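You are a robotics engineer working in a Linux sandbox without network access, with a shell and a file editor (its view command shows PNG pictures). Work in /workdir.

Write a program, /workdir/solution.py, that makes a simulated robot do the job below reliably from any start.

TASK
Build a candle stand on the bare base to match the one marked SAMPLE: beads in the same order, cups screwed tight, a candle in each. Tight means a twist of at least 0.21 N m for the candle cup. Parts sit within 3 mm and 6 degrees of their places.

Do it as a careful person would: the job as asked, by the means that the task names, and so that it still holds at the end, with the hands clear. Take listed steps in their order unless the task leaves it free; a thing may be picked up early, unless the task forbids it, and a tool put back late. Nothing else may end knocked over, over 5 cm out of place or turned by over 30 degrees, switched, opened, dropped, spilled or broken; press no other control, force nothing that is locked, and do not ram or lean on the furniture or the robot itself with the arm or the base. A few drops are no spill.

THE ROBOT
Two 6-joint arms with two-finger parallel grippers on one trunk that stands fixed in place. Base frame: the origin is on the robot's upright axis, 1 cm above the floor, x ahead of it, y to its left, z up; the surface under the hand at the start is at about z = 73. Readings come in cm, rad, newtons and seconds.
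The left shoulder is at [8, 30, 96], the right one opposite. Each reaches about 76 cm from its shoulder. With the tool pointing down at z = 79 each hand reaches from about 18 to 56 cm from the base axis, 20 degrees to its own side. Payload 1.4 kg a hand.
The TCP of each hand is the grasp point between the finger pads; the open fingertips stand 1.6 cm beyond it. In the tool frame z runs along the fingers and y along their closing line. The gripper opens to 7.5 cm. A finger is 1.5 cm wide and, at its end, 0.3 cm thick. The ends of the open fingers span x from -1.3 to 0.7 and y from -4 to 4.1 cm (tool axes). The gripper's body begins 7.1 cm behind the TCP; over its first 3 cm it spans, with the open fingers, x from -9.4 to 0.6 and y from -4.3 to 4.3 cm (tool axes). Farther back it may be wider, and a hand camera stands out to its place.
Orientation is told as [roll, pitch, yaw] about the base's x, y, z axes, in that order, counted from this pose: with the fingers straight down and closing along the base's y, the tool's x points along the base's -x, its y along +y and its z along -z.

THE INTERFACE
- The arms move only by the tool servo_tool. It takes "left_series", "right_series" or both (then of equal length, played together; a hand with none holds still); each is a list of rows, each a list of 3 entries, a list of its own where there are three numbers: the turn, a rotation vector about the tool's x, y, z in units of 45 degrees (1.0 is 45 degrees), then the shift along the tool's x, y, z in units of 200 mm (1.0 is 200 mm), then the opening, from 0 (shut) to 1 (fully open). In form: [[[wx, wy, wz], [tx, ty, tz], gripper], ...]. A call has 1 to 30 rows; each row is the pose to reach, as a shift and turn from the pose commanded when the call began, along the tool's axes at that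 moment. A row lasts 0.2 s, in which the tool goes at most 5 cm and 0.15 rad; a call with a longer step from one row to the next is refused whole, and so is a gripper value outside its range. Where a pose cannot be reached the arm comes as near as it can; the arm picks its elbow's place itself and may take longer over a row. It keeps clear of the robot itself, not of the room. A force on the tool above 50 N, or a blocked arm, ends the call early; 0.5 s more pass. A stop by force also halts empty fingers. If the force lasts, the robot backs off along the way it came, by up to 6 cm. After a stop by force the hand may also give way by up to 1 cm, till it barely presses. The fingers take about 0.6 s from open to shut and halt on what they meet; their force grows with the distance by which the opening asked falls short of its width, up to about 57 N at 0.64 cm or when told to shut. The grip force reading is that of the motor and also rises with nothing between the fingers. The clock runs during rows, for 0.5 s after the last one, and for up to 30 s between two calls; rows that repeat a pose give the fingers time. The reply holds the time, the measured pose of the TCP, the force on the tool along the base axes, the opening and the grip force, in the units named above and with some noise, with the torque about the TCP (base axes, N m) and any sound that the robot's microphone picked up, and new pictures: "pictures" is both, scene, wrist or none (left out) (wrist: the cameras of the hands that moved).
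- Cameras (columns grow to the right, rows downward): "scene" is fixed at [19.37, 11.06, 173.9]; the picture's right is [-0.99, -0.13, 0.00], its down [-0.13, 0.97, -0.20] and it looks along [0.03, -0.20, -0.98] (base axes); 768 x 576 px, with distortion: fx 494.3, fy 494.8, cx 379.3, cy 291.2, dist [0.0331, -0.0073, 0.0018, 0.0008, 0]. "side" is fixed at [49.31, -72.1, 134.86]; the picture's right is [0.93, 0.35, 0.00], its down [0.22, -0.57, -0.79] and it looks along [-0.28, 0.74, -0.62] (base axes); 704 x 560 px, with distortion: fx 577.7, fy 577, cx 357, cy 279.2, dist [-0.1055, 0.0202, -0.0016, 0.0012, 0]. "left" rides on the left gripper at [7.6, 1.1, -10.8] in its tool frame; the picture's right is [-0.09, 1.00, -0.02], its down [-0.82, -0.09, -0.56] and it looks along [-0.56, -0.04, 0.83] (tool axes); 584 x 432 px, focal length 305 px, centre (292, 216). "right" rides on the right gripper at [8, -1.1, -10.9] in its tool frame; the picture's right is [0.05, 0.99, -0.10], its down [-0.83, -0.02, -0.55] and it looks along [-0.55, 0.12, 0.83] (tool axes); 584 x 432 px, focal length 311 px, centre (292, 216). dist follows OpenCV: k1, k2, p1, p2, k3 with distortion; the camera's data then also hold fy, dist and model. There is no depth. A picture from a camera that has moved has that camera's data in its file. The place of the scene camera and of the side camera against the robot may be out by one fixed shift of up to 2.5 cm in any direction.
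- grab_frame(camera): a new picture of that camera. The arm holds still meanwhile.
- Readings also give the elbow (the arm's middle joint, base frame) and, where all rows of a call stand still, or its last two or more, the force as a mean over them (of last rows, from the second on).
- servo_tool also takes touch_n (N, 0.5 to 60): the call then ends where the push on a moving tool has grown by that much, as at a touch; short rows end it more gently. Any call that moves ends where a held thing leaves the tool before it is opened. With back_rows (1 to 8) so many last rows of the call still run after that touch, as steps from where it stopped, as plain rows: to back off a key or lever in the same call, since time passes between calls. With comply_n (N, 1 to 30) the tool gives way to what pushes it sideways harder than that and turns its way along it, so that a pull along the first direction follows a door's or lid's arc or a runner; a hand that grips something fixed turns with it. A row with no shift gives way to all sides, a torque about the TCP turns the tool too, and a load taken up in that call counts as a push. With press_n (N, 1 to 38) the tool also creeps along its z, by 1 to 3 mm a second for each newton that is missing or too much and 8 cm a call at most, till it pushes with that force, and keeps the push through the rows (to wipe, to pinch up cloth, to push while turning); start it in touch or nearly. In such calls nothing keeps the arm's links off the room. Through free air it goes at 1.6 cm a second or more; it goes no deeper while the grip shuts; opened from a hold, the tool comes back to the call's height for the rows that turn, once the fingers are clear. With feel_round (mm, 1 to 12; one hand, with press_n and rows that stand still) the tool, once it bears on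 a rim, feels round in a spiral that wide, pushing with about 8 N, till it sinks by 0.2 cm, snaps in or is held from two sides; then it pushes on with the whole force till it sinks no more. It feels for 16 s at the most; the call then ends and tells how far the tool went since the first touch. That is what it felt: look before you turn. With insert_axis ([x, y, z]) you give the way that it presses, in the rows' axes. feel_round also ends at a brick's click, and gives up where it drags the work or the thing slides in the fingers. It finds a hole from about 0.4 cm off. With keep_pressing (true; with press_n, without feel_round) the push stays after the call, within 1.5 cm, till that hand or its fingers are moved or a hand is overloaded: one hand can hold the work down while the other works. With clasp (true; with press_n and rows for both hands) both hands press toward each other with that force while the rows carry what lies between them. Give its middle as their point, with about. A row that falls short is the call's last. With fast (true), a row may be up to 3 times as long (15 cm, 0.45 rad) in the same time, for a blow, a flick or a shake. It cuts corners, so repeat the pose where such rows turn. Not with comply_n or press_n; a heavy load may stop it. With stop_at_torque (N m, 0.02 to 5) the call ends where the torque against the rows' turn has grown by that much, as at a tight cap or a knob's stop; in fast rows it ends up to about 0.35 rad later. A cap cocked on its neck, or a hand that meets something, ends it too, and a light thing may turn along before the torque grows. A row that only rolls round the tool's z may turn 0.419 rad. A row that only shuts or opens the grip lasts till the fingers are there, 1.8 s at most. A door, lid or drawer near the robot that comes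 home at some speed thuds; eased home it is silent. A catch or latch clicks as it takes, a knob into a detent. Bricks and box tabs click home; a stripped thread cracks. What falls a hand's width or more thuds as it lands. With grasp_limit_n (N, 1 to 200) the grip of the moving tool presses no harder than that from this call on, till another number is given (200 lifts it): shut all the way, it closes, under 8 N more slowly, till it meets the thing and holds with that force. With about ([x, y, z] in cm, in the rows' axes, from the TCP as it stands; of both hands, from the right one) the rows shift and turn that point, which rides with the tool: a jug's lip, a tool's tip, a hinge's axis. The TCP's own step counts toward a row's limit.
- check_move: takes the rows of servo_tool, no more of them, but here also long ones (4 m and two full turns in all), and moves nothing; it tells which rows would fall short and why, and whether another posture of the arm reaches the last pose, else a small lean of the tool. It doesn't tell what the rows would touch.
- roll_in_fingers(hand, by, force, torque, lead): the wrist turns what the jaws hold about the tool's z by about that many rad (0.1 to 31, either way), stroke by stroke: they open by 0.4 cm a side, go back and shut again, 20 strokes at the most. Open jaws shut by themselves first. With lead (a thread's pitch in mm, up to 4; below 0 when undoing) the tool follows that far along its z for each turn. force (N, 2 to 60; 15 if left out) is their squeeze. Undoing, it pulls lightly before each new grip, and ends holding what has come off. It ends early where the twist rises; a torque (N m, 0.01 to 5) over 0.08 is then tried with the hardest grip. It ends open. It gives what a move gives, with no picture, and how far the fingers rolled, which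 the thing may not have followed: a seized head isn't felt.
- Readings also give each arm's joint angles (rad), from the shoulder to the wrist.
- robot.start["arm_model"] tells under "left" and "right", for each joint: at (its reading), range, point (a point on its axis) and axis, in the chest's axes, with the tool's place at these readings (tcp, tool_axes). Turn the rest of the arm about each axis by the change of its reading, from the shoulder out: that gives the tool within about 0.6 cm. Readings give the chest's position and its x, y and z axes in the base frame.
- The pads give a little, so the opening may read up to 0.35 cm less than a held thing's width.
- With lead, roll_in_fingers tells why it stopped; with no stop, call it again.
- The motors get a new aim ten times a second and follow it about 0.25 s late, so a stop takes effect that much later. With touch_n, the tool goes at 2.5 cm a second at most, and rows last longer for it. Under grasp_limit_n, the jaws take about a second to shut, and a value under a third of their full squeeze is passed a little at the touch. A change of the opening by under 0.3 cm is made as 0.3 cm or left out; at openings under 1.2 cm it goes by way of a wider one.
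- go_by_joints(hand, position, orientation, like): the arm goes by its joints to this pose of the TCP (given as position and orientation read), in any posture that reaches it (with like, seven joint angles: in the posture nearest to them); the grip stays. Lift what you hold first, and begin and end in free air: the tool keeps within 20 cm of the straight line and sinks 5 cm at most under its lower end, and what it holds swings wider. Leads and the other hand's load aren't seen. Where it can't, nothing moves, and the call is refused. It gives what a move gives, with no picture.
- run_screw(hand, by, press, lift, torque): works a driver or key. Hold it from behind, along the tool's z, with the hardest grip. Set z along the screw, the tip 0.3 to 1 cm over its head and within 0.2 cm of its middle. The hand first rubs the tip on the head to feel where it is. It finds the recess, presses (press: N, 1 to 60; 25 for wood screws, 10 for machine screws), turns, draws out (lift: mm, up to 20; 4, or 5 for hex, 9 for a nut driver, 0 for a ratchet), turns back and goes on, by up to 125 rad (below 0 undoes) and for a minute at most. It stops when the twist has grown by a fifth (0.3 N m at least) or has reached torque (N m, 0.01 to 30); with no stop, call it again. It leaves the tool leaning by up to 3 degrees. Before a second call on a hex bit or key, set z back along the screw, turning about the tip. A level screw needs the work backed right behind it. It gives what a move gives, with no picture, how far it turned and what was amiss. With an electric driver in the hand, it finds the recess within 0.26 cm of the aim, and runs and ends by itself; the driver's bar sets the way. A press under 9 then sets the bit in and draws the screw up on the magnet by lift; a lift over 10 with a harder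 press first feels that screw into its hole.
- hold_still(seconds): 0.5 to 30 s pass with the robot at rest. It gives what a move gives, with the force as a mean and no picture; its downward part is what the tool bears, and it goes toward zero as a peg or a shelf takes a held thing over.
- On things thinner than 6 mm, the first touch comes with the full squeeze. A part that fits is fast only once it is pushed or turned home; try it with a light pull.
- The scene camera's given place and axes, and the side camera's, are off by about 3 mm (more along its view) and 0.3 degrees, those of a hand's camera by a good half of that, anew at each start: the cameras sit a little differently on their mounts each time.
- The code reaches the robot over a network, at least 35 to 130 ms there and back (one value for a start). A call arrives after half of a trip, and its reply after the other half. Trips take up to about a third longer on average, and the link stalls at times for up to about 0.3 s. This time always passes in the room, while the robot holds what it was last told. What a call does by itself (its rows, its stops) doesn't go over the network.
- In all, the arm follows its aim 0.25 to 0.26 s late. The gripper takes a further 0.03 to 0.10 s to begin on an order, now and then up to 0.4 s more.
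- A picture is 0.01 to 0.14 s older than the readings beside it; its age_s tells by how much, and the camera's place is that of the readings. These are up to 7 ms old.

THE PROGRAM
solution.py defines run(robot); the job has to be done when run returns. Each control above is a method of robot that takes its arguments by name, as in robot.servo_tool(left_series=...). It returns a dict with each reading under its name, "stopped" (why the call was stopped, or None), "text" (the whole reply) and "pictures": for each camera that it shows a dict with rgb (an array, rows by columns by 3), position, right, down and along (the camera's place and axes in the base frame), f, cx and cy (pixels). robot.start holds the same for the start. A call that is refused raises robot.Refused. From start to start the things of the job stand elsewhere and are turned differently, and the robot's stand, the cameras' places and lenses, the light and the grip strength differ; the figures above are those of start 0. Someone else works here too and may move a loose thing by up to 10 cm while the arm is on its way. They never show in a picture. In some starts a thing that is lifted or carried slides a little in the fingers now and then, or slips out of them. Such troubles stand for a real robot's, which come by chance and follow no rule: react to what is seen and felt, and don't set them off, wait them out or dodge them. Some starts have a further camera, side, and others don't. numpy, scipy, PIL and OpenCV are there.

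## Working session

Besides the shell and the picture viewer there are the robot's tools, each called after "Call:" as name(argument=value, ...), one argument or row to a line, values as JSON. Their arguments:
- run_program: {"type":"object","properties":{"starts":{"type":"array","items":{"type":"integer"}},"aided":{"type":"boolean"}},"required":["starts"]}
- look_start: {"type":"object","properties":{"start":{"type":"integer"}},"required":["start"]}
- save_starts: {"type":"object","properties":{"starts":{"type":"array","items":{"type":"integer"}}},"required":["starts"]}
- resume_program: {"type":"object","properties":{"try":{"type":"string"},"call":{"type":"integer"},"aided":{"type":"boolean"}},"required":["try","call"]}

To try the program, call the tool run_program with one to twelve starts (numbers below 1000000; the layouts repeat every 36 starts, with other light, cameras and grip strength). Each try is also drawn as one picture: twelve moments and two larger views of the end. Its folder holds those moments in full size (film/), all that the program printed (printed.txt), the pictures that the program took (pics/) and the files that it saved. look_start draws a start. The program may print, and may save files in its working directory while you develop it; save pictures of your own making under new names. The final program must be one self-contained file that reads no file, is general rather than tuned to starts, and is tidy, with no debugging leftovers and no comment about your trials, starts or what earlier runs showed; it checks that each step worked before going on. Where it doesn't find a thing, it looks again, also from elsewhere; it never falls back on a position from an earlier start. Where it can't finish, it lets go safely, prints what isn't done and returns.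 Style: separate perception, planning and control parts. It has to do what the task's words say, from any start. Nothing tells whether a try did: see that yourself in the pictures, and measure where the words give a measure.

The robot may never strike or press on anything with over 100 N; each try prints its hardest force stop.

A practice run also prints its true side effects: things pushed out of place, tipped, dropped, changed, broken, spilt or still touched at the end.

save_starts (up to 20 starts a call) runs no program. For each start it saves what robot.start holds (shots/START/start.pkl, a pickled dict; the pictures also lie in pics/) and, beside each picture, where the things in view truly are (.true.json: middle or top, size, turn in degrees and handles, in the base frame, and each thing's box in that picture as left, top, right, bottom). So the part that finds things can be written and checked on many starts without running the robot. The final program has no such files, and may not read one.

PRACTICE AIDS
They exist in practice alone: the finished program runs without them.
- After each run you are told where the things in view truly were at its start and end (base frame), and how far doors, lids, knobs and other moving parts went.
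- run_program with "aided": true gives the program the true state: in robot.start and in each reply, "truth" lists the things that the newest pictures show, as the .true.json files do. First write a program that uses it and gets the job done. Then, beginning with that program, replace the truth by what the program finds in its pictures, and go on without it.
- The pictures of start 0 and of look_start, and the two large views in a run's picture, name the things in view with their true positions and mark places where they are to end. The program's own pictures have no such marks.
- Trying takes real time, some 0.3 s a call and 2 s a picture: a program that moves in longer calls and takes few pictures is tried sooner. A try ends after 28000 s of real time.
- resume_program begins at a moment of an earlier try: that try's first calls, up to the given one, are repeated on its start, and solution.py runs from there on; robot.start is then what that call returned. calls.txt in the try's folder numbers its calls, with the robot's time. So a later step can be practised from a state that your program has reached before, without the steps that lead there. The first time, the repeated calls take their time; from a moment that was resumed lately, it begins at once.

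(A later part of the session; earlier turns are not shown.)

```bash
cd /workdir && cat src/h_job.py src/g_arm.py
```

```text
class Job:
    """Takes the steps that the stand still needs, and looks again after each setback."""

    # azimuth, distance from the shoulder, height, lean and yaw of each hand for the survey
    OUTLOOKS = ((50, 24, 98, 0, -100), (36, 31, 98, 5, 10), (-15, 21, 98, 0, 100), (-35, 33, 98, 0, 70),
                (-52, 26, 98, 0, 15), (-22, 24, 98, 0, -20), (9, 26, 98, 0, 0), (-18, 34, 98, 5, 5),
                (-48, 38, 98, 10, 0), (-32, 42, 98, 18, 10), (-28, 50, 101, 24, -45), (-2, 50, 101, 24, 0),
                (22, 44, 98, 15, -10), (13, 36, 98, 6, -10), (4, 32, 98, 0, -70))
    PATIENCE = 5  # setbacks without any progress

    def __init__(self, robot):
        self.body = Body(robot)
        self.scene = Scene(self.body.chains, 74.0)
        self.planners = {hand: ArmPlanner(hand, self.scene, self.body.mounts[hand]) for hand in HANDS}
        self.arms = {hand: Arm(self.body, self.planners[hand]) for hand in HANDS}
        self.wanted = self.builder = self.active = None
        self.surveys = 0
        self.may_lie = set()  # kinds of which a part may have fallen over
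        self.tight = set()  # rods whose cups are tight
        self.offered = None  # (rod, kind, surveys so far) of a part on its way to a rod, till it is seen there

    def rest(self, arm):
        return arm.planner.polar(30, 24, 99)

    def use(self, hand):
        """The arm of that hand, once the other one is out of the way."""
        if self.active and self.active.hand != hand:
            self.active.travel(self.rest(self.active))
        self.active = self.arms.get(hand)
        return self.active

    def look_around(self):
        """Views of the whole table from both hands, from somewhat different places each time."""
        def swing(arm, goal):
            arm.move(arm.planner.swing(arm.pose, goal), step=3.8, opening=None if arm.load else FULL_OPENING)

        for arm in self.arms.values():
            arm.withdraw(97)
        for arm in self.arms.values():
            swing(arm, self.rest(arm))
        self.active, views, change = None, [], (0, 1, -1)[self.surveys % 3]
        self.surveys += 1
        for arm in self.arms.values():
            for azimuth, distance, height, lean, yaw in self.OUTLOOKS:
                swing(arm, arm.planner.polar(azimuth + 4 * change, distance, height, lean, yaw + 12 * change))
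                views.append(arm.snap())
                arm.hide_hand(views[-1])
            swing(arm, self.rest(arm))
        return views

    def survey(self):
        scene, views = self.scene, self.look_around()
        if self.wanted is None:
            scene.calibrate(views)
        scene.survey(views, self.may_lie)
        if self.wanted is None:
            beads = scene.read_sample(views)
            if not all(itertools.chain(*beads)):
                raise Setback("the sample's beads couldn't all be seen")
            self.wanted = [stack + ["cup", "candle"] for stack in beads]
        probe('survey', self)  #DBG

    def put_aside(self, arm):
        """Stands a part that is still in the hand on a free place, to take it afresh."""
        scene, planner = self.scene, arm.planner
        near = Part(arm.load.kind, Spot(planner.polar(-10, 35, 0).p[:2]))
        for place in free_places(planner, planner, near)[:40]:
            if planner.placing(arm.load, place, opening_for(near.kind, scene.scale), scene.posts()):
                return self.use(arm.hand).put(place)
        raise Setback(f"there is no room to put the {near.kind} down")

    def fetch(self, part, planner, keep_off=None):
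        plan = plan_fetch(self.planners, planner, part, keep_off)
        if plan is None:
            raise Setback(f"no hand can get at the {part.kind}")
        hand, grasp, part.spot.yaw, place, tilt = plan
        log('FETCH', part.kind, part.tilt, tilt, hand, part.spot.xy, place, 'lean %.0f' % (np.arccos(min(1, -grasp.R[2, 2])) / DEG))  #DBG
        self.use(hand).pick(part, grasp)
        self.active.put(place, tilt)

    def site_base(self):
        """Has the base stand where one arm can work on all of its rods."""
        scene = self.scene
        for planner, site in base_sites(self.planners)[:30]:
            if site is scene.base:
                self.builder = Builder(self.arms[planner.hand])
                return
            if plan_base_move(self.planners, site):
                for part in [part for part in scene.parts if plate_distance(site, part.spot.xy) < 3.3]:
                    self.fetch(part, planner, site)
                hand, grasp = plan_base_move(self.planners, site)
                log('BASE', hand, scene.base, site, 'lean %.0f' % (np.arccos(min(1, -grasp.R[2, 2])) / DEG))  #DBG
                self.use(hand).move_base(grasp, site)
                return
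        raise Setback("the base can't be brought within reach")

    def steps_left(self):
        """(rod, step) still to do: beads, cups, then candles, the middle rod last."""
        steps = []
        for rod in (0, 2, 1):
            kinds = self.wanted[rod][len(self.scene.stacks[rod]):]
            steps += [(rod, step) for step in kinds[:-1] + ["tighten"] * (rod not in self.tight) + kinds[-1:]]
        return sorted(steps, key=lambda step: (step[1] == "candle", step[1] in ("cup", "tighten")))

    def candidates(self, kind):
        """The loose parts of a kind, the nearest first; faint ones only if they are needed."""
        needed = sum(step == kind for _, step in self.steps_left())
        parts = sorted((part for part in self.scene.parts if part.kind == kind), key=lambda part: -part.score)
        return sorted(parts[:needed] + [part for part in parts[needed:] if part.score > 0.5],
                      key=lambda part: self.builder.planner.distance(part.spot.xy))

    def add_part(self, rod, kind):
        """Sets a part on the rod, or brings one within the builder's reach."""
        planner, parts = self.builder.planner, self.candidates(kind)
        if not parts:
            raise Setback(f"no {kind} was found")
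        for part in parts:
            if grasp := plan_grasp(planner, part):
                break
        else:
            return self.fetch(parts[0], planner)
        log('ADD', rod, kind, planner.hand, part.spot.xy, 't %.0f' % self.body.reading['t'])  #DBG
        self.use(planner.hand).pick(part, grasp)
        self.offered = rod, kind, self.surveys
        if kind == "cup":
            self.builder.start_cup(rod)
        else:
            self.builder.stack(rod)

    def check_offered(self):
        rod, kind, surveys = self.offered
        self.use(self.builder.arm.hand)
        seen, self.offered = self.builder.is_on(rod, kind), None
        if seen:
            self.scene.stacks[rod].append(kind)
        elif surveys == self.surveys:
            raise Setback(f"the {kind} isn't on its rod")

    def tighten(self, rod):
        self.use(self.builder.arm.hand)
        self.builder.tighten(rod)
        self.tight.add(rod)
        self.builder.sight_base(1.0, rod)

    def take_step(self):
        """Does the next thing that is to be done. Returns False when there is none."""
        probe('step', self)  #DBG
        loaded = [arm for arm in self.arms.values() if arm.load]
        if loaded:
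            self.offered = None
            self.put_aside(loaded[0])
        elif self.offered:
            self.check_offered()
        elif not self.builder:
            self.site_base()
        elif not self.steps_left():
            return False
        elif self.steps_left()[0][1] == "tighten":
            self.tighten(self.steps_left()[0][0])
        else:
            self.add_part(*self.steps_left()[0])
        return True

    def run(self):
        setbacks = collections.Counter()
        while max(setbacks.values(), default=0) < self.PATIENCE:
            try:
                self.survey()
                while self.take_step():
                    pass
                break
            except (Setback, self.body.robot.Refused) as setback:
                print(f"Looking again: {setback}.")
                log('SETBACK', setback)  #DBG
                setbacks[len(self.tight) + sum(map(len, self.scene.stacks))] += 1
        self.finish()

    def finish(self):
        """Leaves the hands empty and clear of the work, and tells what isn't done."""
        for arm in self.arms.values():
            arm.withdraw(97)
            if arm.load:
                with contextlib.suppress(Setback):
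                    self.put_aside(arm)
                arm.withdraw(97)
        for arm in self.arms.values():
            arm.command([arm.aim(pose) for pose in arm.planner.swing(arm.pose, self.rest(arm))], step=3.8)
        if self.wanted is None:
            print("Not done: nothing was built, as the base and the sample could not be made out.")
        elif self.steps_left():
            print("Not done: " + ", ".join(f"{step} (rod {rod + 1})" for rod, step in self.steps_left()) + ".")
        else:
            print("Done: the stand matches the sample.")
        log('LEFT', self.wanted and self.steps_left())  #DBG


def run(robot):
    Job(robot).run()
class Arm:
    """One arm's moves and looks, in true poses."""

    WIND_UP = np.array([0.02, 0.0, 0.0, 0.0, 0.03, 0.03])  # joint turns that take up the friction one way

    def __init__(self, body, planner):
        self.body, self.planner = body, planner
        self.hand, self.scene, self.chain = planner.hand, planner.scene, planner.chain
        self.load = None
        self.lag = np.zeros(6)  # how far the joints come to rest off their command
        self.play = Pose(np.eye(3), np.zeros(3))  # how far the last view stood off the calibration
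        self.last_look = body.pose(self.hand)
        self.idle_twists = [0.1]  # what the wrist reads while it turns a cup that runs freely

    @property
    def pose(self):
        return self.play @ self.scene.calibration.true_pose(self.hand, self.body.pose(self.hand))

    @property
    def width(self):
        return self.body.width(self.hand)

    def told(self, pose):
        return self.planner.told(self.play.inverse() @ pose)

    def aim(self, pose, wind_up=0.0, press=0.0):
        """The command that brings the tool to rest at this pose, or presses it down there (N)."""
        told = self.told(pose)
        q = self.chain.inverse(told)[0]
        led = q - self.lag + wind_up * self.WIND_UP
        if press:
            led = np.clip(led + press * self.chain.give(q), *(self.chain.limits + [0.03, -0.03]).T)
        return self.planner.drawn_in(self.chain.forward(led)[0] @ self.chain.forward(q)[0].inverse() @ told, 0.1, 0.015)

    def command(self, aims, step=3.0, spin=0.14, **options):
        """Goes straight from one command to the next. Returns why the robot stopped, or None."""
        rows = []
        for start, end in itertools.pairwise([self.body.command[self.hand], *aims]):
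            distance, angle = start.gap(end)
            count = int(max(distance / step, angle / spin)) + 1
            rows += [start.toward(end, (k + 1) / count) for k in range(count)]
        return self.body.follow(self.hand, rows, **options)

    def move(self, poses, **options):
        stopped = self.command([self.aim(pose) for pose in poses], **options)
        if stopped:
            raise Setback(f"the {self.hand} arm stopped: {stopped}")

    def set_jaws(self, opening, squeeze=200):
        self.command([self.body.command[self.hand]] * 2, opening=opening, grasp_limit_n=squeeze)

    def travel(self, goal, opening=None):
        """Goes up, across and down to the goal, clear of everything on the table."""
        over_start, over_goal = self.planner.route(self.pose, goal, max(opening or 0, self.width), self.load)
        self.move([over_start, over_start, *self.planner.swing(over_start, over_goal), over_goal, goal],
                  step=3.8, opening=opening)

    def learn_lag(self, goal, gain):
        miss = self.chain.inverse(self.body.pose(self.hand))[0] - self.chain.inverse(self.told(goal))[0]
        self.lag = np.clip(self.lag + gain * miss, -0.12, 0.12)

    def settle(self, goal, tolerance, tries=4):
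        """Comes down on the goal, always the same way, till the fingertips rest within tolerance."""
        above = goal.shifted(1.8 * UP)
        for attempt in range(tries):
            stopped = self.command([self.aim(above), self.aim(above, 1), self.aim(above, 1), self.aim(above),
                                    self.aim(goal)], step=1.0)
            if stopped:
                raise Setback(f"the {self.hand} arm stopped: {stopped}")
            miss = self.pose.to_world(2 * UP) - goal.to_world(2 * UP)
            if norm(miss) > 3.5:
                raise Setback(f"the {self.hand} hand doesn't get to its place")
            self.learn_lag(goal, 0.5 if attempt else 0.7)
            log('    settle', miss, self.lag / DEG)  #DBG
            if norm(miss * [1, 1, 0.5]) < tolerance:
                break

    def snap(self):
        view = View(self.body.picture(self.hand), self.hand, self.body.mounts[self.hand], self.body.joints(self.hand))
        view.true_tool, view.pose = self.pose, self.scene.calibration.camera_on(self.pose, view)
        return view

    def look(self, base_shift=0.0, pivot=None):
        """Takes a view into the scene. Returns it, and how well each known thing showed."""
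        view = self.snap()
        distance, angle = view.tool.gap(self.last_look)
        if self.load and self.load.kind in SHAPES:
            self.track_load(view)
        self.hide_hand(view)
        scores = self.scene.update(view, distance > 4 or angle > 15 * DEG, base_shift, pivot)
        self.last_look = view.tool
        self.play = view.true_tool @ self.scene.calibration.true_pose(self.hand, view.tool).inverse()
        probe('look', self, view, scores)  #DBG
        return view, scores

    def hide_hand(self, view):
        view.cover_shelf(self.chain.shelf)
        view.cover_fingers(self.width)
        if self.load:
            hull = 1.06 * load_balls(self.load.kind, self.scene.scale)[:, :3]
            view.cover((view.true_tool @ self.load.pose).to_world(hull))

    def track_load(self, view):
        """Notes where the part in the hand sits, if it has slid or swung between the fingers."""
        load = self.load
        (slid, slide), (swung, swing) = (match_held(view, SHAPES[load.kind], load.pose, self.scene.scale, freely)
                                         for freely in (False, True))
        if swing.score > max(0.36, slide.score + 0.15) and (slide.score < 0.25 or swung.gap(load.pose)[1] > 5 * DEG):
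            log('  SWUNG', swung.p - load.pose.p, turn_vector(swung.R @ load.pose.R.T) / DEG, swing.score)  #DBG
            load.pose = swung
        elif slide.score > 0.27 and norm(slid.p - load.pose.p) > 0.15:
            log('  SLID', slid.p - load.pose.p, '%.2f' % slide.score)  #DBG
            load.pose = slid

    def holds(self, kind):
        """Whether the shut fingers stand as far apart as such a thing is wide."""
< truncated lines 315-326 >
...nd part.score > 0.4 and norm(view.pose.p - foot) < 32:
                if in_plain_sight(view.pose.p, foot, part.shape.height, scene.posts([part])):
                    raise Setback(f"a {part.kind} is not where it was")

    def pick(self, part, grasp):
        """Takes a part off the table and notes how it sits between the fingers."""
        scene, opening = self.scene, opening_for(part.kind, self.scene.scale)
        reach = grasp.p - scene.foot(part.spot)
        self.travel(self.planner.drawn_in(grasp.shifted((9.0 - reach[2]) * UP)), opening)
        for least, tolerance in ((0.27, 0.25), (0.0, 0.15), (0.0, 0.15)):
            self.check_parts(part, least)
            grasp = Pose(grasp.R, scene.foot(part.spot) + reach)
            if norm(self.pose.p - grasp.p) < 0.22:
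                break
            self.settle(grasp, tolerance, 3)
        self.set_jaws(0.0, SQUEEZES[part.kind])
        scene.parts.remove(part)
        log('  width %.2f' % self.width)  #DBG
        if not self.holds(part.kind):
            raise Setback(f"the fingers missed the {part.kind}")
        self.command([self.body.command[self.hand].shifted(0.6 * grasp.R[2, 2] ** 3 * UP)])
        view = self.snap()
        foot, match = match_standing(view, part.shape, scene.foot(part.spot), scene.scale, 0.4)
        if match.score > 0.33:
            part.spot = Spot(foot[:2], part.spot.yaw)
        rise = (foot[2] - scene.table) * (match.score > 0.33)
        self.load = Load(part.kind, self.pose.inverse() @ scene.pose_of(part).shifted(rise * UP))
        probe('look', self, view, {})  #DBG
        log('  held', self.load.pose.p, '%.2f' % match.score)  #DBG

    def let_go(self, rise):
        """Opens the fingers and draws them straight up."""
        here = self.pose
        self.set_jaws(self.width + 1.9)
        self.load = None
        self.move([here.shifted(rise * UP)], step=1.5)

    def withdraw(self, height):
        """Rises clear of the work. Keeps hold of a loose part, and lets go of anything else."""
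        if self.load and not self.holds(self.load.kind):
            self.load = None
        if self.load and self.load.kind == "base":
            self.command([self.aim(self.pose.shifted((self.scene.table - (self.pose @ self.load.pose).p[2]) * UP))], 0.5)
            self.load, self.lag = None, np.zeros(6)
        if not self.load and self.body.opening[self.hand] < self.width - 0.1:
            self.command([self.aim(self.pose)])
            self.set_jaws(self.width + 1.9)
        self.command([self.aim(self.pose.shifted(max(height - self.pose.p[2], 0) * UP))], 2.0)

    def put(self, place, tilt=UPRIGHT):
        """Sets the part in the hand down on the table."""
        scene, kind = self.scene, self.load.kind

        def placing():
            load = self.load.laid(tilt, scene.scale)
            if pose := self.planner.placing(load, place, opening_for(kind, scene.scale), scene.posts()):
                return pose.shifted((scene.table - place[2]) * UP)
            raise Setback(f"there is no room to put the {kind} down")

        self.travel(placing().shifted(4 * UP))
        self.look()
        pose = placing()
        self.settle(pose.shifted(0.4 * UP), 0.25, 2)
        self.move([pose.shifted(-0.12 * UP)], step=0.3)
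        rest = self.pose @ self.load.laid(tilt, scene.scale).pose
        part = Part(kind, Spot(rest.p[:2], bearing(rest.R[:, 0])), tilt)
        self.let_go(4.0)
        scene.parts.append(part)
        if (self.look()[1][part] or 0) < 0.3:
            raise Setback(f"the {kind} doesn't stand where it was put")

    def move_base(self, grasp, site):
        """Carries the base by its middle rod to the site."""
        scene = self.scene
        hold = scene.calibration.frame(scene.base).inverse() @ grasp
        self.travel(self.planner.drawn_in(grasp.shifted(5 * UP)), opening_for("base", 1))
        for tolerance in (0.25, 0.15):
            if (self.look()[1][scene.base] or 0) < 0.35:
                raise Setback("the base is not where it was")
            self.settle(scene.calibration.frame(scene.base) @ hold, tolerance, 3)
        self.set_jaws(0.0)
        log('  width %.2f' % self.width)  #DBG
        if not 0.12 < self.width < 0.8:
            raise Setback("the fingers missed the rod")
        start, end = (scene.calibration.frame(spot) @ hold for spot in (scene.base, site))
        scene.base, self.load, unloaded = None, Load("base", hold.inverse()), self.lag
        for _ in range(7):
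            self.move([start.shifted(2 * UP)], step=1.0)
            self.learn_lag(start.shifted(2 * UP), 0.9)
            log('    lift', self.pose.p - start.p, self.lag / DEG)  #DBG
            if self.pose.p[2] > start.p[2] + 1.2:
                break
        self.travel(end.shifted(2.5 * UP))
        self.learn_lag(end.shifted(2.5 * UP), 0.9)
        log('    there', self.pose.p - end.p, self.lag / DEG)  #DBG
        self.move([end], step=0.5)
        self.lag = unloaded
        self.move([end], step=0.5)
        log('    down', self.pose.p - end.p)  #DBG
        frame = self.pose @ self.load.pose
        self.let_go(5.5)
        scene.base = Spot(frame.p[:2], bearing(frame.R[:, 0]))
        self.travel(self.planner.outlook(site.xy), FULL_OPENING)
        if (self.look(1.5)[1][scene.base] or 0) < 0.3:
            raise Setback("the base doesn't stand where it was put")


class Wrench:
    """A hand that has hold of a cup on its rod. It presses the cup down and turns it clockwise.

    The press lets the table's friction keep the base from turning along.
    """

    # twists in N m beyond the wrist's own friction; the task's measure is 0.21, the rest is reserve
    SEATED, TIGHT, AMPLE = 0.11, 0.255, 0.34

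    def __init__(self, arm, axis, sweep):
        self.arm, self.start, self.axis, self.sweep = arm, arm.pose, axis, sweep
        self.angle = self.depth = self.force = 0.0

    def _aim(self, angle):
        swing = turn(-angle * UP)
        return self.arm.aim(Pose(swing, self.axis - swing @ self.axis - self.depth * UP) @ self.start, press=self.force)

    def bear_down(self, force, depth=0.0):
        """Commands that force, with the hand that far below where it took hold."""
        self.force, self.depth = force, depth
        self.arm.command([self._aim(self.angle)], step=1.2, spin=0.06)

    def press(self, force):
        for _ in range(4):
            missing = force - self.arm.body.push(self.arm.hand)
            if abs(missing) < 2.5:
                break
            self.bear_down(np.clip(self.force + missing, 0, force + 8))
        probe('cup', 'press', self)  #DBG

    def turn_to(self, angle, **options):
        """Returns whether the turn was stopped on the way."""
        angles = np.linspace(self.angle, angle, min(int((angle - self.angle) / 0.11) + 2, Body.MOST_ROWS + 1))
        stopped = self.arm.command([self._aim(each) for each in angles[1:]], **options)
        turned = angle_about(UP, self.arm.pose.R[:, 0], self.start.R[:, 0])
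        self.angle = wrap(turned - np.pi / 2) + np.pi / 2 if stopped else angle
        probe('cup', 'stop' if stopped else 'turn', self)  #DBG
        if stopped:
            self.bear_down(self.force, self.depth)
        return bool(stopped)

    def has_caught(self):
        """Turns the cup into its thread and tries with a light pull whether it holds."""
        self.bear_down(0.0, 1.0)
        self.turn_to(self.sweep, stop_at_torque=0.25)
        low = self.arm.pose.p[2]
        self.bear_down(0.0, self.start.p[2] - low - 1.1)
        log('  pull %.2f' % (self.arm.pose.p[2] - low))  #DBG
        return self.arm.pose.p[2] - low < 0.4

    def run_down(self):
        """Turns the cup on through the sweep. Returns the twist that it took once seated, or 0."""
        for torque in (0.14, 0.17, 0.2):
            self.press(18)
            if not self.turn_to(self.sweep, stop_at_torque=torque):
                self.arm.idle_twists.append(self.arm.body.twist(self.arm.hand))
            if self.sweep - self.angle < 32 * DEG:
                break
            if (twist := self.pull_tight()) > self.SEATED:
                return twist
        return 0.0

    def pull_tight(self):
        """Turns on in small steps under a firm press, till the twist is ample or the base gives way."""
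        friction, twists, best = np.median(self.arm.idle_twists), [0.0], 0.0
        self.press(30)
        for count in range(7):
            self.turn_to(self.angle + 3.5 * DEG)
            twists.append(self.arm.body.twist(self.arm.hand) - friction)
            best = max(best, np.mean(twists[-2:]))
            if best > self.AMPLE or (count > 2 and best < self.SEATED):
                break
        log('  twist %.2f friction %.2f' % (best, friction))  #DBG
        return best


class Builder:
    """The work on the stand, done by one arm with the fingers straight down."""

    # where, in steps beside the aim, a part is tried in turn
    TRIES = ((0, 0), (0, 0), (1, 0), (-1, 0), (0, 1), (0, -1), (2, 0), (-2, 0), (1, 1), (-1, 1), (1, -1), (-1, -1))

    def __init__(self, arm):
        self.arm, self.scene, self.planner = arm, arm.scene, arm.planner

    def sight_base(self, shift=0.4, pivot=None):
        view, scores = self.arm.look(shift, pivot)
        if (scores[self.scene.base] or 0) < 0.27:
            raise Setback("the base is not where it was")
        return view

    def over(self, load, point, yaw, height):
        """The tool's pose that has the load's foot that high over a point of the stand."""
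        return self.planner.placings(load, self.scene.on_stand(self.scene.base, point) + height * UP, [yaw])[yaw]

    def stroke(self, load, rod):
        """The yaw at which a turn of a cup begins, and the angle that it can sweep."""
        ends = self.planner.stroke_range(load, rod)
        if ends is None:
            raise Setback("there is no room to turn the cup")
        return ends[0], (ends[0] - ends[1]) * DEG

    def insert(self, mouth, yaw, least_depth, accept=lambda: True):
        """Brings the part in the hand onto a rod's tip, or into a cup."""
        arm, scene, load = self.arm, self.scene, self.arm.load

        def offset():
            return self.over(load, mouth, yaw, 0).R.T @ ((arm.pose @ load.pose).p - scene.on_stand(scene.base, mouth))

        def look():
            self.sight_base()
            if not arm.holds(load.kind):
                raise Setback(f"the {load.kind} has left the fingers")
            if load.pose.R[2, 2] > -np.cos(12 * DEG):
                raise Setback(f"the {load.kind} has swung in the fingers")

        arm.travel(self.over(load, mouth, yaw, 3.2))
        look()
        depths = []
        for steps in self.TRIES:
            aside = 0.13 * np.r_[steps, 0]
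            for _ in range(3):
                goal = self.over(load, mouth, yaw, 0.45)
                arm.settle(goal.shifted(goal.R @ aside), 0.07, 5)
                look()
                log('   poised', offset())  #DBG
                if norm((offset() - aside)[:2]) < 0.09:
                    break
            poised = arm.pose
            step_down = arm.aim(poised.shifted((offset()[2] - 0.85) * UP)) @ arm.aim(poised).inverse()
            arm.command([step_down @ arm.body.command[arm.hand]], step=0.35)
            before = offset()  #DBG
            look()
            log('  peck', load.kind, before, offset())  #DBG
            depths.append(offset()[2])
            if depths[-1] > min(least_depth, min(depths) + least_depth + 0.15) and accept():
                return
            arm.move([arm.pose.shifted(2 * UP), *self.planner.swing(arm.pose.shifted(2 * UP), poised.shifted(UP))], step=0.7)
        raise Setback(f"the {load.kind} doesn't go on")

    def stack(self, rod):
        """Leads the bead in the hand down the rod, or stands the candle in the rod's cup."""
        arm, scene, load = self.arm, self.scene, self.arm.load
        level, yaw = len(scene.stacks[rod]), self.planner.stacking_yaw(load, rod)
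        mouth = mouth_of(rod, level)
        self.insert(mouth, yaw, 0.45)
        way = scene.scale * (mouth - seat_of(rod, level))[2]
        way = min(way + (0.6 if load.kind == "candle" else -0.1), LONGEST_PASS)
        arm.move([self.over(load, mouth, yaw, -depth) for depth in np.linspace(0.85, way, int(way) + 1)[1:]], step=1.0)
        log('  lowered', arm.pose.p - self.over(load, mouth, yaw, -way).p)  #DBG
        arm.let_go(way + 2.5)

    def start_cup(self, rod):
        """Sets the cup in the hand on the rod and turns it till its thread has caught."""
        arm, mouth = self.arm, mouth_of(rod, ROD_BEADS[rod])
        yaw, sweep = self.stroke(arm.load, rod)
        self.insert(mouth, yaw, 0.12, lambda: Wrench(arm, self.scene.on_stand(self.scene.base, mouth), sweep).has_caught())
        arm.move([arm.pose])
        arm.let_go(3.5)

    def is_on(self, rod, kind):
        """Looks, from several sides if need be, whether a part of that kind tops the rod's stack."""
        arm, scene = self.arm, self.scene
        level = len(scene.stacks[rod])
        load = Load(kind, self.planner.grip_pose(kind, np.zeros(3), 0.0, 0.0).inverse())
        for yaw in (None, 30, -30):
            if yaw is not None:
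                arm.travel(self.planner.drawn_in(self.over(load, mouth_of(rod, level), yaw, 5.0)))
            score = scene.sight_stacked(self.sight_base(), rod, level, kind)
            log('  on %s %.2f' % (kind, score))  #DBG
            if score > 0.3:
                return True
        return False

    def tighten(self, rod):
        """Screws the rod's cup down, stroke by stroke, till it is tight."""
        arm, scene, seat = self.arm, self.scene, seat_of(rod, ROD_BEADS[rod])
        cup = Load("cup", self.planner.grip_pose("cup", np.zeros(3), 0.0, 0.0).inverse())
        yaw, sweep = self.stroke(cup, rod)
        arm.travel(self.over(cup, seat, yaw, 3.0), opening_for("cup", scene.scale))
        self.sight_base(1.0)
        slips = 0
        for _ in range(int(1800 * DEG / sweep) + 2):
            arm.settle(self.over(cup, seat, yaw, 0.1), 0.18, 2)
            arm.set_jaws(0.0)
            if not arm.holds("cup"):
                raise Setback("the fingers missed the cup")
            wrench = Wrench(arm, scene.on_stand(scene.base, seat), sweep)
            twist = wrench.run_down()
            wrench.angle -= 3 * DEG * (twist > 0)
            wrench.bear_down(0.0)
            if twist > Wrench.TIGHT:
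                arm.let_go(4.0)
                return
            arm.set_jaws(opening_for("cup", scene.scale))
            yaws = np.linspace(yaw - wrench.angle / DEG, yaw, 12)
            arm.move([self.over(cup, seat, each, 0.3) for each in yaws], spin=0.4, fast=True)
            self.sight_base(1.0, rod if twist else None)
            slips += twist > 0
            if slips > 1:
                raise Setback("the base turns along before the cup is tight")
        raise Setback("the cup doesn't come tight")
```

```bash
cd /workdir && sed -n 112,135p src/g_arm.py; cat src/a_geometry.py src/b_shapes.py src/f_motion.py
```

```text
            log('  SLID', slid.p - load.pose.p, '%.2f' % slide.score)  #DBG
            load.pose = slid

    def holds(self, kind):
        """Whether the shut fingers stand as far apart as such a thing is wide."""
        if kind == "base":
            return 0.12 < self.width < 0.8
        return -0.5 < self.width - 2 * self.scene.scale * SHAPES[kind].radius < 0.25

    def check_parts(self, target, least):
        """Looks whether the target shows at least that well, and the parts round it are still there."""
        scene, (view, scores) = self.scene, self.look()
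        if (scores[target] or 0) < least:
            raise Setback(f"the {target.kind} is not where it was")
        for part in scene.parts:
            foot = scene.foot(part.spot)
            if scores[part] is not None and scores[part] < 0.16 and part.score > 0.4 and norm(view.pose.p - foot) < 32:
                if in_plain_sight(view.pose.p, foot, part.shape.height, scene.posts([part])):
                    raise Setback(f"a {part.kind} is not where it was")

    def pick(self, part, grasp):
        """Takes a part off the table and notes how it sits between the fingers."""
        scene, opening = self.scene, opening_for(part.kind, self.scene.scale)
        reach = grasp.p - scene.foot(part.spot)
"""Builds a candle stand like the sample: threads the beads, screws on the cups, sets the candles.

The file has four parts: geometry, perception, planning and control. Lengths are in cm and
angles in radians, in the robot's base frame unless a name says otherwise.
"""
import collections
import contextlib
import functools
import itertools
import re
from dataclasses import dataclass, replace

import cv2
import numpy as np
from scipy import ndimage
from scipy.cluster.hierarchy import fclusterdata
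from scipy.spatial.distance import cdist
from scipy.spatial.transform import Rotation


class Setback(Exception):
    """A step did not work out."""


# ======================================================================================
# Geometry
# ======================================================================================

HANDS = ("left", "right")
UP = np.array([0.0, 0.0, 1.0])
TOOL_DOWN = np.diag([-1.0, 1.0, -1.0])
JOINTS = [0, 1, 3, 4, 5, 6]  # the readings hold an unused third joint
FULL_OPENING = 7.5
DEG = np.pi / 180


def norm(v):
    return np.linalg.norm(v, axis=-1)


def unit(v):
    v = np.asarray(v, float)
    return v / np.maximum(norm(v), 1e-12)[..., None]


def turn(vector):
    """Rotation matrix of a rotation vector."""
    return cv2.Rodrigues(np.asarray(vector, float))[0]


def turn_vector(matrix):
    return Rotation.from_matrix(matrix).as_rotvec()


def wrap(angle, period=2 * np.pi):
    return (angle + period / 2) % period - period / 2


def heading(angle):
    """Level unit vector(s) at that angle from the base's x."""
    return np.stack([np.cos(angle), np.sin(angle), np.zeros_like(angle)], axis=-1)


def bearing(v):
    return np.arctan2(v[..., 1], v[..., 0])


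def angle_about(axis, a, b):
    """Angle that turns a to b about the axis."""
    return np.arctan2(axis @ np.cross(a, b), a @ b - (a @ axis) * (b @ axis))


def attitude(yaw, lean=0.0, toward=None):
    """Tool axes with the fingers down at that yaw, then leant to point toward a bearing."""
    toward = yaw if toward is None else toward
    return turn(lean * heading(toward - np.pi / 2)) @ turn(yaw * UP) @ TOOL_DOWN


@dataclass
class Pose:
    """A frame: its axes are the columns of R, its origin is p."""
    R: np.ndarray
    p: np.ndarray

    def __matmul__(self, other):
        return Pose(self.R @ other.R, self.R @ other.p + self.p)

    def inverse(self):
        return Pose(self.R.T, -self.R.T @ self.p)

    def to_world(self, points):
        return np.asarray(points) @ self.R.T + self.p

    def to_local(self, points):
        return (np.asarray(points) - self.p) @ self.R

    def shifted(self, shift):
        return Pose(self.R, self.p + shift)

    def toward(self, other, share):
        step = turn(share * turn_vector(other.R @ self.R.T))
        return Pose(step @ self.R, self.p + share * (other.p - self.p))

    def gap(self, other):
        """Distance and angle to another pose."""
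        return norm(other.p - self.p), norm(turn_vector(other.R @ self.R.T))


class Chain:
    """Kinematics of one arm: a swivel, three pitch joints, a side joint and a roll."""

    LINK_MASSES = (1.4, 1.0, 0.45, 0.4, 0.6)  # kg, rough: only used to shape the sag
    STIFFNESS = np.array([80.0, 80.0, 80.0, 10.0, 10.0, 10.0])  # N m for each radian off the command

    def __init__(self, model, chest):
        self.at = np.array(model["at"])[JOINTS]
        self.limits = np.array(model["range"])[JOINTS]
        self.axes = unit(np.array(model["axis"])[JOINTS]) @ chest.R.T
        self.points = chest.to_world(np.array(model["point"])[JOINTS])
        axes = Rotation.from_matrix(np.array(model["tool_axes"]).T).as_matrix()
        self.tool = chest @ Pose(axes, np.array(model["tcp"]))
        self.shoulder = np.r_[self.points[0, :2], chest.p[2]]
        self.shelf = self.shoulder + [10.3, 0.0, -10.0]  # on the front edge of what the arms stand on
        self.outward = np.cross(self.axes[1], UP)
        wrist = self.points[5] + self.axes[5] * (self.axes[5] @ (self.points[4] - self.points[5]))
        self.wrist_in_tool = self.tool.to_local(wrist)
        corners = np.array([*self.points[1:4], wrist]) - self.shoulder
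        flat = corners @ UP + 1j * (corners @ self.outward)  # the arm's plane as complex numbers
        self.root, self.links = flat[0], np.diff(flat)

    def forward(self, q):
        """The tool's pose, and each joint's axis and a point on it."""
        moved = Pose(np.eye(3), np.zeros(3))
        axes, points = np.empty((6, 3)), np.empty((6, 3))
        for k in range(6):
            axes[k], points[k] = moved.R @ self.axes[k], moved.to_world(self.points[k])
            step = turn(self.axes[k] * (q[k] - self.at[k]))
            moved = moved @ Pose(step, self.points[k] - step @ self.points[k])
        return moved @ self.tool, axes, points

    def gravity_torques(self, q):
        tool, axes, points = self.forward(q)
        centres = np.array([(points[1] + points[2]) / 2, (points[2] + points[3]) / 2,
                            points[4], points[5], points[5] + 5 * tool.R[:, 2]])
        weights = -0.0981 * np.outer(self.LINK_MASSES, UP)
        moments = np.cross(centres[None] - points[:, None], weights[None])
        return np.triu(np.einsum("jlk,jk->jl", moments, axes), -1).sum(axis=1)

    def give(self, q):
        """How far the joints' commands must lead them for the tool to press straight down with 1 N."""
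        tool, axes, points = self.forward(q)
        return np.sum(axes * np.cross(UP, tool.p - points), axis=1) / 100 / self.STIFFNESS

    def inverse(self, pose):
        """Joint angles for a pose with the elbow up, and the reach that is left over."""
        wrist = pose.to_world(self.wrist_in_tool) - self.shoulder
        outward = unit(wrist * [1, 1, 0])
        last = pose.R[:, 2] @ UP + 1j * (pose.R[:, 2] @ outward)
        last *= abs(self.links[2]) / max(abs(last), 1e-9)
        span = wrist @ UP + 1j * (wrist @ outward) - last - self.root
        upper, fore = abs(self.links[0]), abs(self.links[1])
        cosine = (upper ** 2 + abs(span) ** 2 - fore ** 2) / (2 * upper * abs(span))
        first = upper * span / abs(span) * np.exp(-1j * np.arccos(np.clip(cosine, -1, 1)))
        pitches = np.angle(np.array([first, span - first, last]) / self.links)
        swivel = angle_about(self.axes[0], self.outward, outward)
        carried = turn(swivel * self.axes[0]) @ turn(pitches[2] * self.axes[1])
        rest = carried.T @ pose.R @ self.tool.R.T
        side = angle_about(self.axes[4], self.axes[5], rest @ self.axes[5])
        rest = turn(-side * self.axes[4]) @ rest
        roll = angle_about(self.axes[5], self.axes[4], rest @ self.axes[4])
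        change = np.r_[swivel, np.diff(pitches, prepend=0.0), side, roll]
        middle = self.limits.mean(axis=1)
        return middle + wrap(self.at + change - middle), upper + fore - abs(span)

    def reaches(self, pose, slack=0.5, margin=0.04):
        q, left_over = self.inverse(pose)
        inside = np.all(q > self.limits[:, 0] + margin) and np.all(q < self.limits[:, 1] - margin)
        return bool(inside and left_over > slack)
@dataclass
class Outline:
    """Points on the edges that a thing shows, the edges' directions, and their weights."""
    points: np.ndarray
    tangents: np.ndarray
    weights: np.ndarray

    @staticmethod
    def join(outlines):
        return Outline(np.concatenate([o.points for o in outlines], axis=-2),
                       np.concatenate([o.tangents for o in outlines], axis=-2),
                       np.concatenate([o.weights for o in outlines], axis=-1))

    def placed(self, pose, scale=1.0):
        return Outline(pose.to_world(scale * self.points), self.tangents @ pose.R.T, self.weights)


@dataclass(frozen=True)
class Turned:
    """A round shape, standing on the origin, at its nominal size.

    A ring is (radius, height, weight, slopes of the two faces that meet in it); a slope is the
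    elevation of the face's normal in degrees. A wall is (radius, bottom, top, weight), a ball is
    (radius, weight) and a hollow is (radius, height of its floor, weight).
    """
    radius: float
    height: float
    rings: tuple
    wall: tuple = None
    ball: tuple = None
    hollow: tuple = None
    crown: float = 0.0  # what stands above the height without showing an edge
    underside: tuple = ()  # rings that only show once it has fallen over

    @property
    def top(self):
        return self.height + self.crown

    def outline(self, eye, count=24):
        """The edges seen from an eye point (or an array of them) in the shape's own frame."""
        eye = np.asarray(eye)[..., None, :]
        angles = np.arange(count) * 2 * np.pi / count
        pieces = [self._ring(eye, angles, *ring) for ring in self.rings]
        if self.wall:
            pieces += [self._wall(eye, count // 4, side) for side in (-1, 1)]
        if self.ball:
            pieces.append(self._horizon(eye, angles))
        if self.hollow:
            pieces.append(self._floor(eye, angles))
        return Outline.join(pieces)

    @staticmethod
    def _ring(eye, angles, radius, height, weight, slopes):
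        outward = heading(angles)
        points = radius * outward + height * UP + 0 * eye
        sight = unit(eye - points)
        facing = np.max([np.sum(sight * (np.cos(s * DEG) * outward + np.sin(s * DEG) * UP), -1)
                         for s in slopes], axis=0)
        return Outline(points, np.cross(UP, outward) + 0 * eye, weight * (facing > 0) / len(angles))

    def _wall(self, eye, count, side):
        radius, bottom, top, weight = self.wall
        away = np.maximum(norm(eye[..., :2]), radius)
        outward = heading(bearing(eye) + side * np.arccos(radius / away))
        points = radius * outward + np.outer(np.linspace(bottom, top, 2 * count + 1)[1::2], UP)
        seen = np.minimum(2 * (away - radius) / norm(eye - points), 1)
        return Outline(points, UP + 0 * points, weight * seen / (2 * count))

    def _floor(self, eye, angles):
        radius, floor, weight = self.hollow
        ring = self._ring(eye, angles, radius, floor, weight, (90,))
        at_rim = ring.points + (eye - ring.points) * (self.height - floor) / np.maximum(eye[..., 2:] - floor, 0.1)
        return Outline(ring.points, ring.tangents, ring.weights * (norm(at_rim[..., :2]) < 0.92 * radius))

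    def _horizon(self, eye, angles):
        radius, weight = self.ball
        sight = eye - self.height / 2 * UP
        sine = radius / norm(sight)[..., None]
        first = unit(np.cross(sight, [0.6, 0.8, 0.0]))
        outward = np.cos(angles)[:, None] * first + np.sin(angles)[:, None] * np.cross(unit(sight), first)
        points = radius * (sine * unit(sight) + np.sqrt(1 - sine ** 2) * outward)
        seen = np.abs(points[..., 2]) < self.height / 2
        return Outline(points + self.height / 2 * UP, np.cross(unit(sight), outward),
                       weight * seen / len(angles))


class Fallen:
    """A turned shape that rests on the origin, tipped by a quarter or a half turn toward a bearing."""

    def __init__(self, shape, tilt, yaw=0.0):
        self.shape = replace(shape, rings=shape.rings + shape.underside)
        self.height = self.top = 2 * shape.radius if tilt == SIDEWAYS else shape.height
        self.radius = max(shape.radius, 0.55 * shape.top)
        axes = turn(yaw * UP) @ turn([0.0, tilt * DEG, 0.0])
        self.pose = Pose(axes, (self.height * UP - shape.height * axes[:, 2]) / 2)

    def outline(self, eye, count=24):
        return self.shape.outline(self.pose.to_local(eye), count).placed(self.pose)


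UPRIGHT, SIDEWAYS, UPSIDE_DOWN = 0, 90, 180

ROUND_BEAD = Turned(1.395, 2.12, ball=(1.385, 1.3),
                    rings=((0.34, 2.08, 1.0, (90,)), (0.915, 2.08, 0.7, (90, 50))),
                    underside=((0.34, 0.04, 1.0, (-90,)), (0.915, 0.04, 0.7, (-90, -50))))
CUT_BEAD = Turned(1.395, 2.12, wall=(1.365, 0.6, 1.52, 0.2),
                  rings=((0.33, 2.07, 1.0, (90,)), (0.845, 2.07, 0.5, (90, 40)),
                         (1.365, 1.52, 1.0, (40, 0)), (1.365, 0.6, 0.7, (0, -40))),
                  underside=((0.33, 0.05, 1.0, (-90,)), (0.845, 0.05, 0.5, (-90, -40))))
CUP = Turned(1.875, 2.6, hollow=(1.53, 1.3, 0.8),
             rings=((1.53, 2.6, 1.0, (90,)), (1.83, 2.6, 1.0, (90, 0)), (1.78, 0.95, 0.8, (0,))),
             underside=((0.3, 0.0, 0.5, (-90,)), (0.9, 0.0, 0.7, (-90, -40)), (1.78, 0.95, 0.6, (-50,))))
CANDLE = Turned(1.44, 5.92, wall=(1.44, 0.0, 5.92, 0.8), crown=0.6,
                rings=((1.44, 5.92, 1.2, (65, 0)), (1.42, 0.0, 0.6, (0, -90))))
SHAPES = {"crystal": CUT_BEAD, "pearl": ROUND_BEAD, "metal": ROUND_BEAD, "cup": CUP, "candle": CANDLE}
BEAD_TINTS = {"crystal": (0.54, 0.0), "pearl": (0.13, 0.15), "metal": (0.31, 0.56)}  # log r/g, log g/b

PLATE = np.array([11.54, 3.84, 1.6])  # half the length, half the width, the thickness
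ROD_FEET = np.array([[-8.46, 0.0, 0.0], [0.0, 0.0, 0.0], [8.46, 0.0, 0.0]])
ROD_BEADS = (2, 4, 2)
ROD_RADIUS = 0.25
ROD_TIPS = PLATE[2] + ROUND_BEAD.height * np.array(ROD_BEADS) + 0.79
CUP_FLOOR = 1.43


def seat_of(rod, level):
    """Where the foot of a rod's part number `level` belongs, in the stand's frame."""
    beads = min(level, ROD_BEADS[rod])
    return ROD_FEET[rod] + (PLATE[2] + ROUND_BEAD.height * beads + CUP_FLOOR * (level > beads)) * UP


def mouth_of(rod, level):
    """Where that part's foot goes in: at the rod's tip, or at the cup's rim."""
    if level > ROD_BEADS[rod]:
        return seat_of(rod, ROD_BEADS[rod]) + CUP.height * UP
    return ROD_FEET[rod] + ROD_TIPS[rod] * UP


def plate_outline():
    corners = PLATE * [[1, 1, 1], [-1, 1, 1], [-1, -1, 1], [1, -1, 1]]
    sides = []
    for start, end in zip(corners, np.roll(corners, -1, axis=0)):
        points = np.linspace(start, end, int(norm(end - start) / 0.6))[1:-1]
        sides.append(Outline(points, unit(end - start) + 0 * points, np.full(len(points), 0.03)))
    return Outline.join(sides)


def rod_outline(rod, eye, beads=0):
    """The edges of what stands out of a rod above that many beads."""
    bottom, tip = seat_of(rod, beads)[2], ROD_TIPS[rod]
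    shape = Turned(ROD_RADIUS, tip, rings=((0.8 * ROD_RADIUS, tip, 0.3, (90, 0)),),
                   wall=(ROD_RADIUS, bottom, tip, 0.15 * (tip - bottom)))
    return shape.outline(eye - ROD_FEET[rod], 40).placed(Pose(np.eye(3), ROD_FEET[rod]))


def unhidden(points, eye, discs):
    """Which points the eye sees past level discs (x, y, z, radius)."""
    rise = discs[:, 2] - points[:, 2:]
    crossing = points[:, None] + (eye - points)[:, None] * (rise / np.maximum(eye[2] - points[:, 2:], 0.1))[..., None]
    return ~np.any((rise > 0.15) & (norm(crossing[..., :2] - discs[:, :2]) < discs[:, 3]), axis=1)


def stand_outline(stacks, eye):
    """The edges of a stand that has these kinds of parts on its rods."""
    pieces, discs = [plate_outline()], []
    for rod, stack in enumerate(stacks):
        if "cup" not in stack:
            pieces.append(rod_outline(rod, eye, len(stack)))
        for level, kind in enumerate(stack):
            seat, shape = seat_of(rod, level), SHAPES[kind]
            edges = shape.outline(eye - seat).placed(Pose(np.eye(3), seat))
            pieces.append(Outline(edges.points, edges.tangents, 0.4 * edges.weights))
            discs += [np.r_[seat + share * shape.height * UP, 0.9 * shape.radius]
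                      for share in ((0.3, 0.5, 0.7) if kind in BEAD_TINTS else (0.2, 0.4, 0.6, 0.8, 1.0))]
    whole = Outline.join(pieces)
    shown = (whole.weights > 0) & unhidden(whole.points, eye, np.reshape(discs, (-1, 4)))
    return Outline(whole.points[shown], whole.tangents[shown], whole.weights[shown])
# ======================================================================================
# Control
# ======================================================================================


class Body:
    """The robot's controls and its latest readings. Poses are as the motors tell them."""

    MOST_ROWS = 30
    SHORTFALL = re.compile(r"row (\d+): [^:]*short by ([\d.]+) cm and ([\d.]+) rad")

    def __init__(self, robot):
        self.robot = robot
        self.reading = dict(robot.start)
        chest = Pose(np.array(self.reading["chest axes"]).T, np.array(self.reading["chest position"]))
        self.chains = {hand: Chain(robot.start["arm_model"][hand], chest) for hand in HANDS}
        self.command = {hand: self.pose(hand) for hand in HANDS}
        self.opening = {hand: self.width(hand) for hand in HANDS}
        self.mounts = {hand: self.pose(hand).inverse() @ camera_pose(robot.start["pictures"][hand])
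                       for hand in HANDS}

    def pose(self, hand):
        axes = Rotation.from_euler("xyz", self.reading[f"{hand}_orientation"]).as_matrix()
        return Pose(axes @ TOOL_DOWN, np.array(self.reading[f"{hand}_position"], float))

    def joints(self, hand):
        return np.array(self.reading[f"{hand}_joint angles"])[JOINTS]

    def width(self, hand):
        return self.reading[f"{hand}_grip_width"]

    def push(self, hand):
        """Upward force on the tool."""
        return self.reading[f"{hand}_force"][2]

    def twist(self, hand):
        """Torque on the tool about the vertical."""
        return self.reading[f"{hand}_wrist_torque"][2]

    def follow(self, hand, poses, opening=None, **options):
        """Commands one pose each 0.2 s. Returns why the robot stopped early, or None."""
        if opening is not None:
            self.opening[hand] = opening
        jaws = float(np.clip(self.opening[hand] / FULL_OPENING, 0, 1))
        for first in range(0, len(poses), self.MOST_ROWS):
            batch = poses[first:first + self.MOST_ROWS]
            steps = [self.command[hand].inverse() @ pose for pose in batch]
            rows = [[(turn_vector(step.R) / (45 * DEG)).tolist(), (step.p / 20).tolist(), jaws]
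                    for step in steps]
            reply = self.robot.servo_tool(**{f"{hand}_series": rows}, **options)
            self.reading.update(reply)
            if reply["stopped"]:
                self.command[hand] = self.pose(hand)
                return reply["stopped"]
            if shortfalls := self.SHORTFALL.findall(reply["text"]):
                row, *short = map(float, shortfalls[-1])
                asked, reached = batch[int(row) - 1], self.pose(hand)
                shares = np.minimum(short / np.maximum(asked.gap(reached), 1e-6), 1)
                self.command[hand] = Pose(asked.toward(reached, shares[1]).R, asked.toward(reached, shares[0]).p)
                return "it fell short"
            self.command[hand] = batch[-1]
        return None

    def picture(self, hand):
        return self.robot.grab_frame(camera=hand)["pictures"][hand]
```

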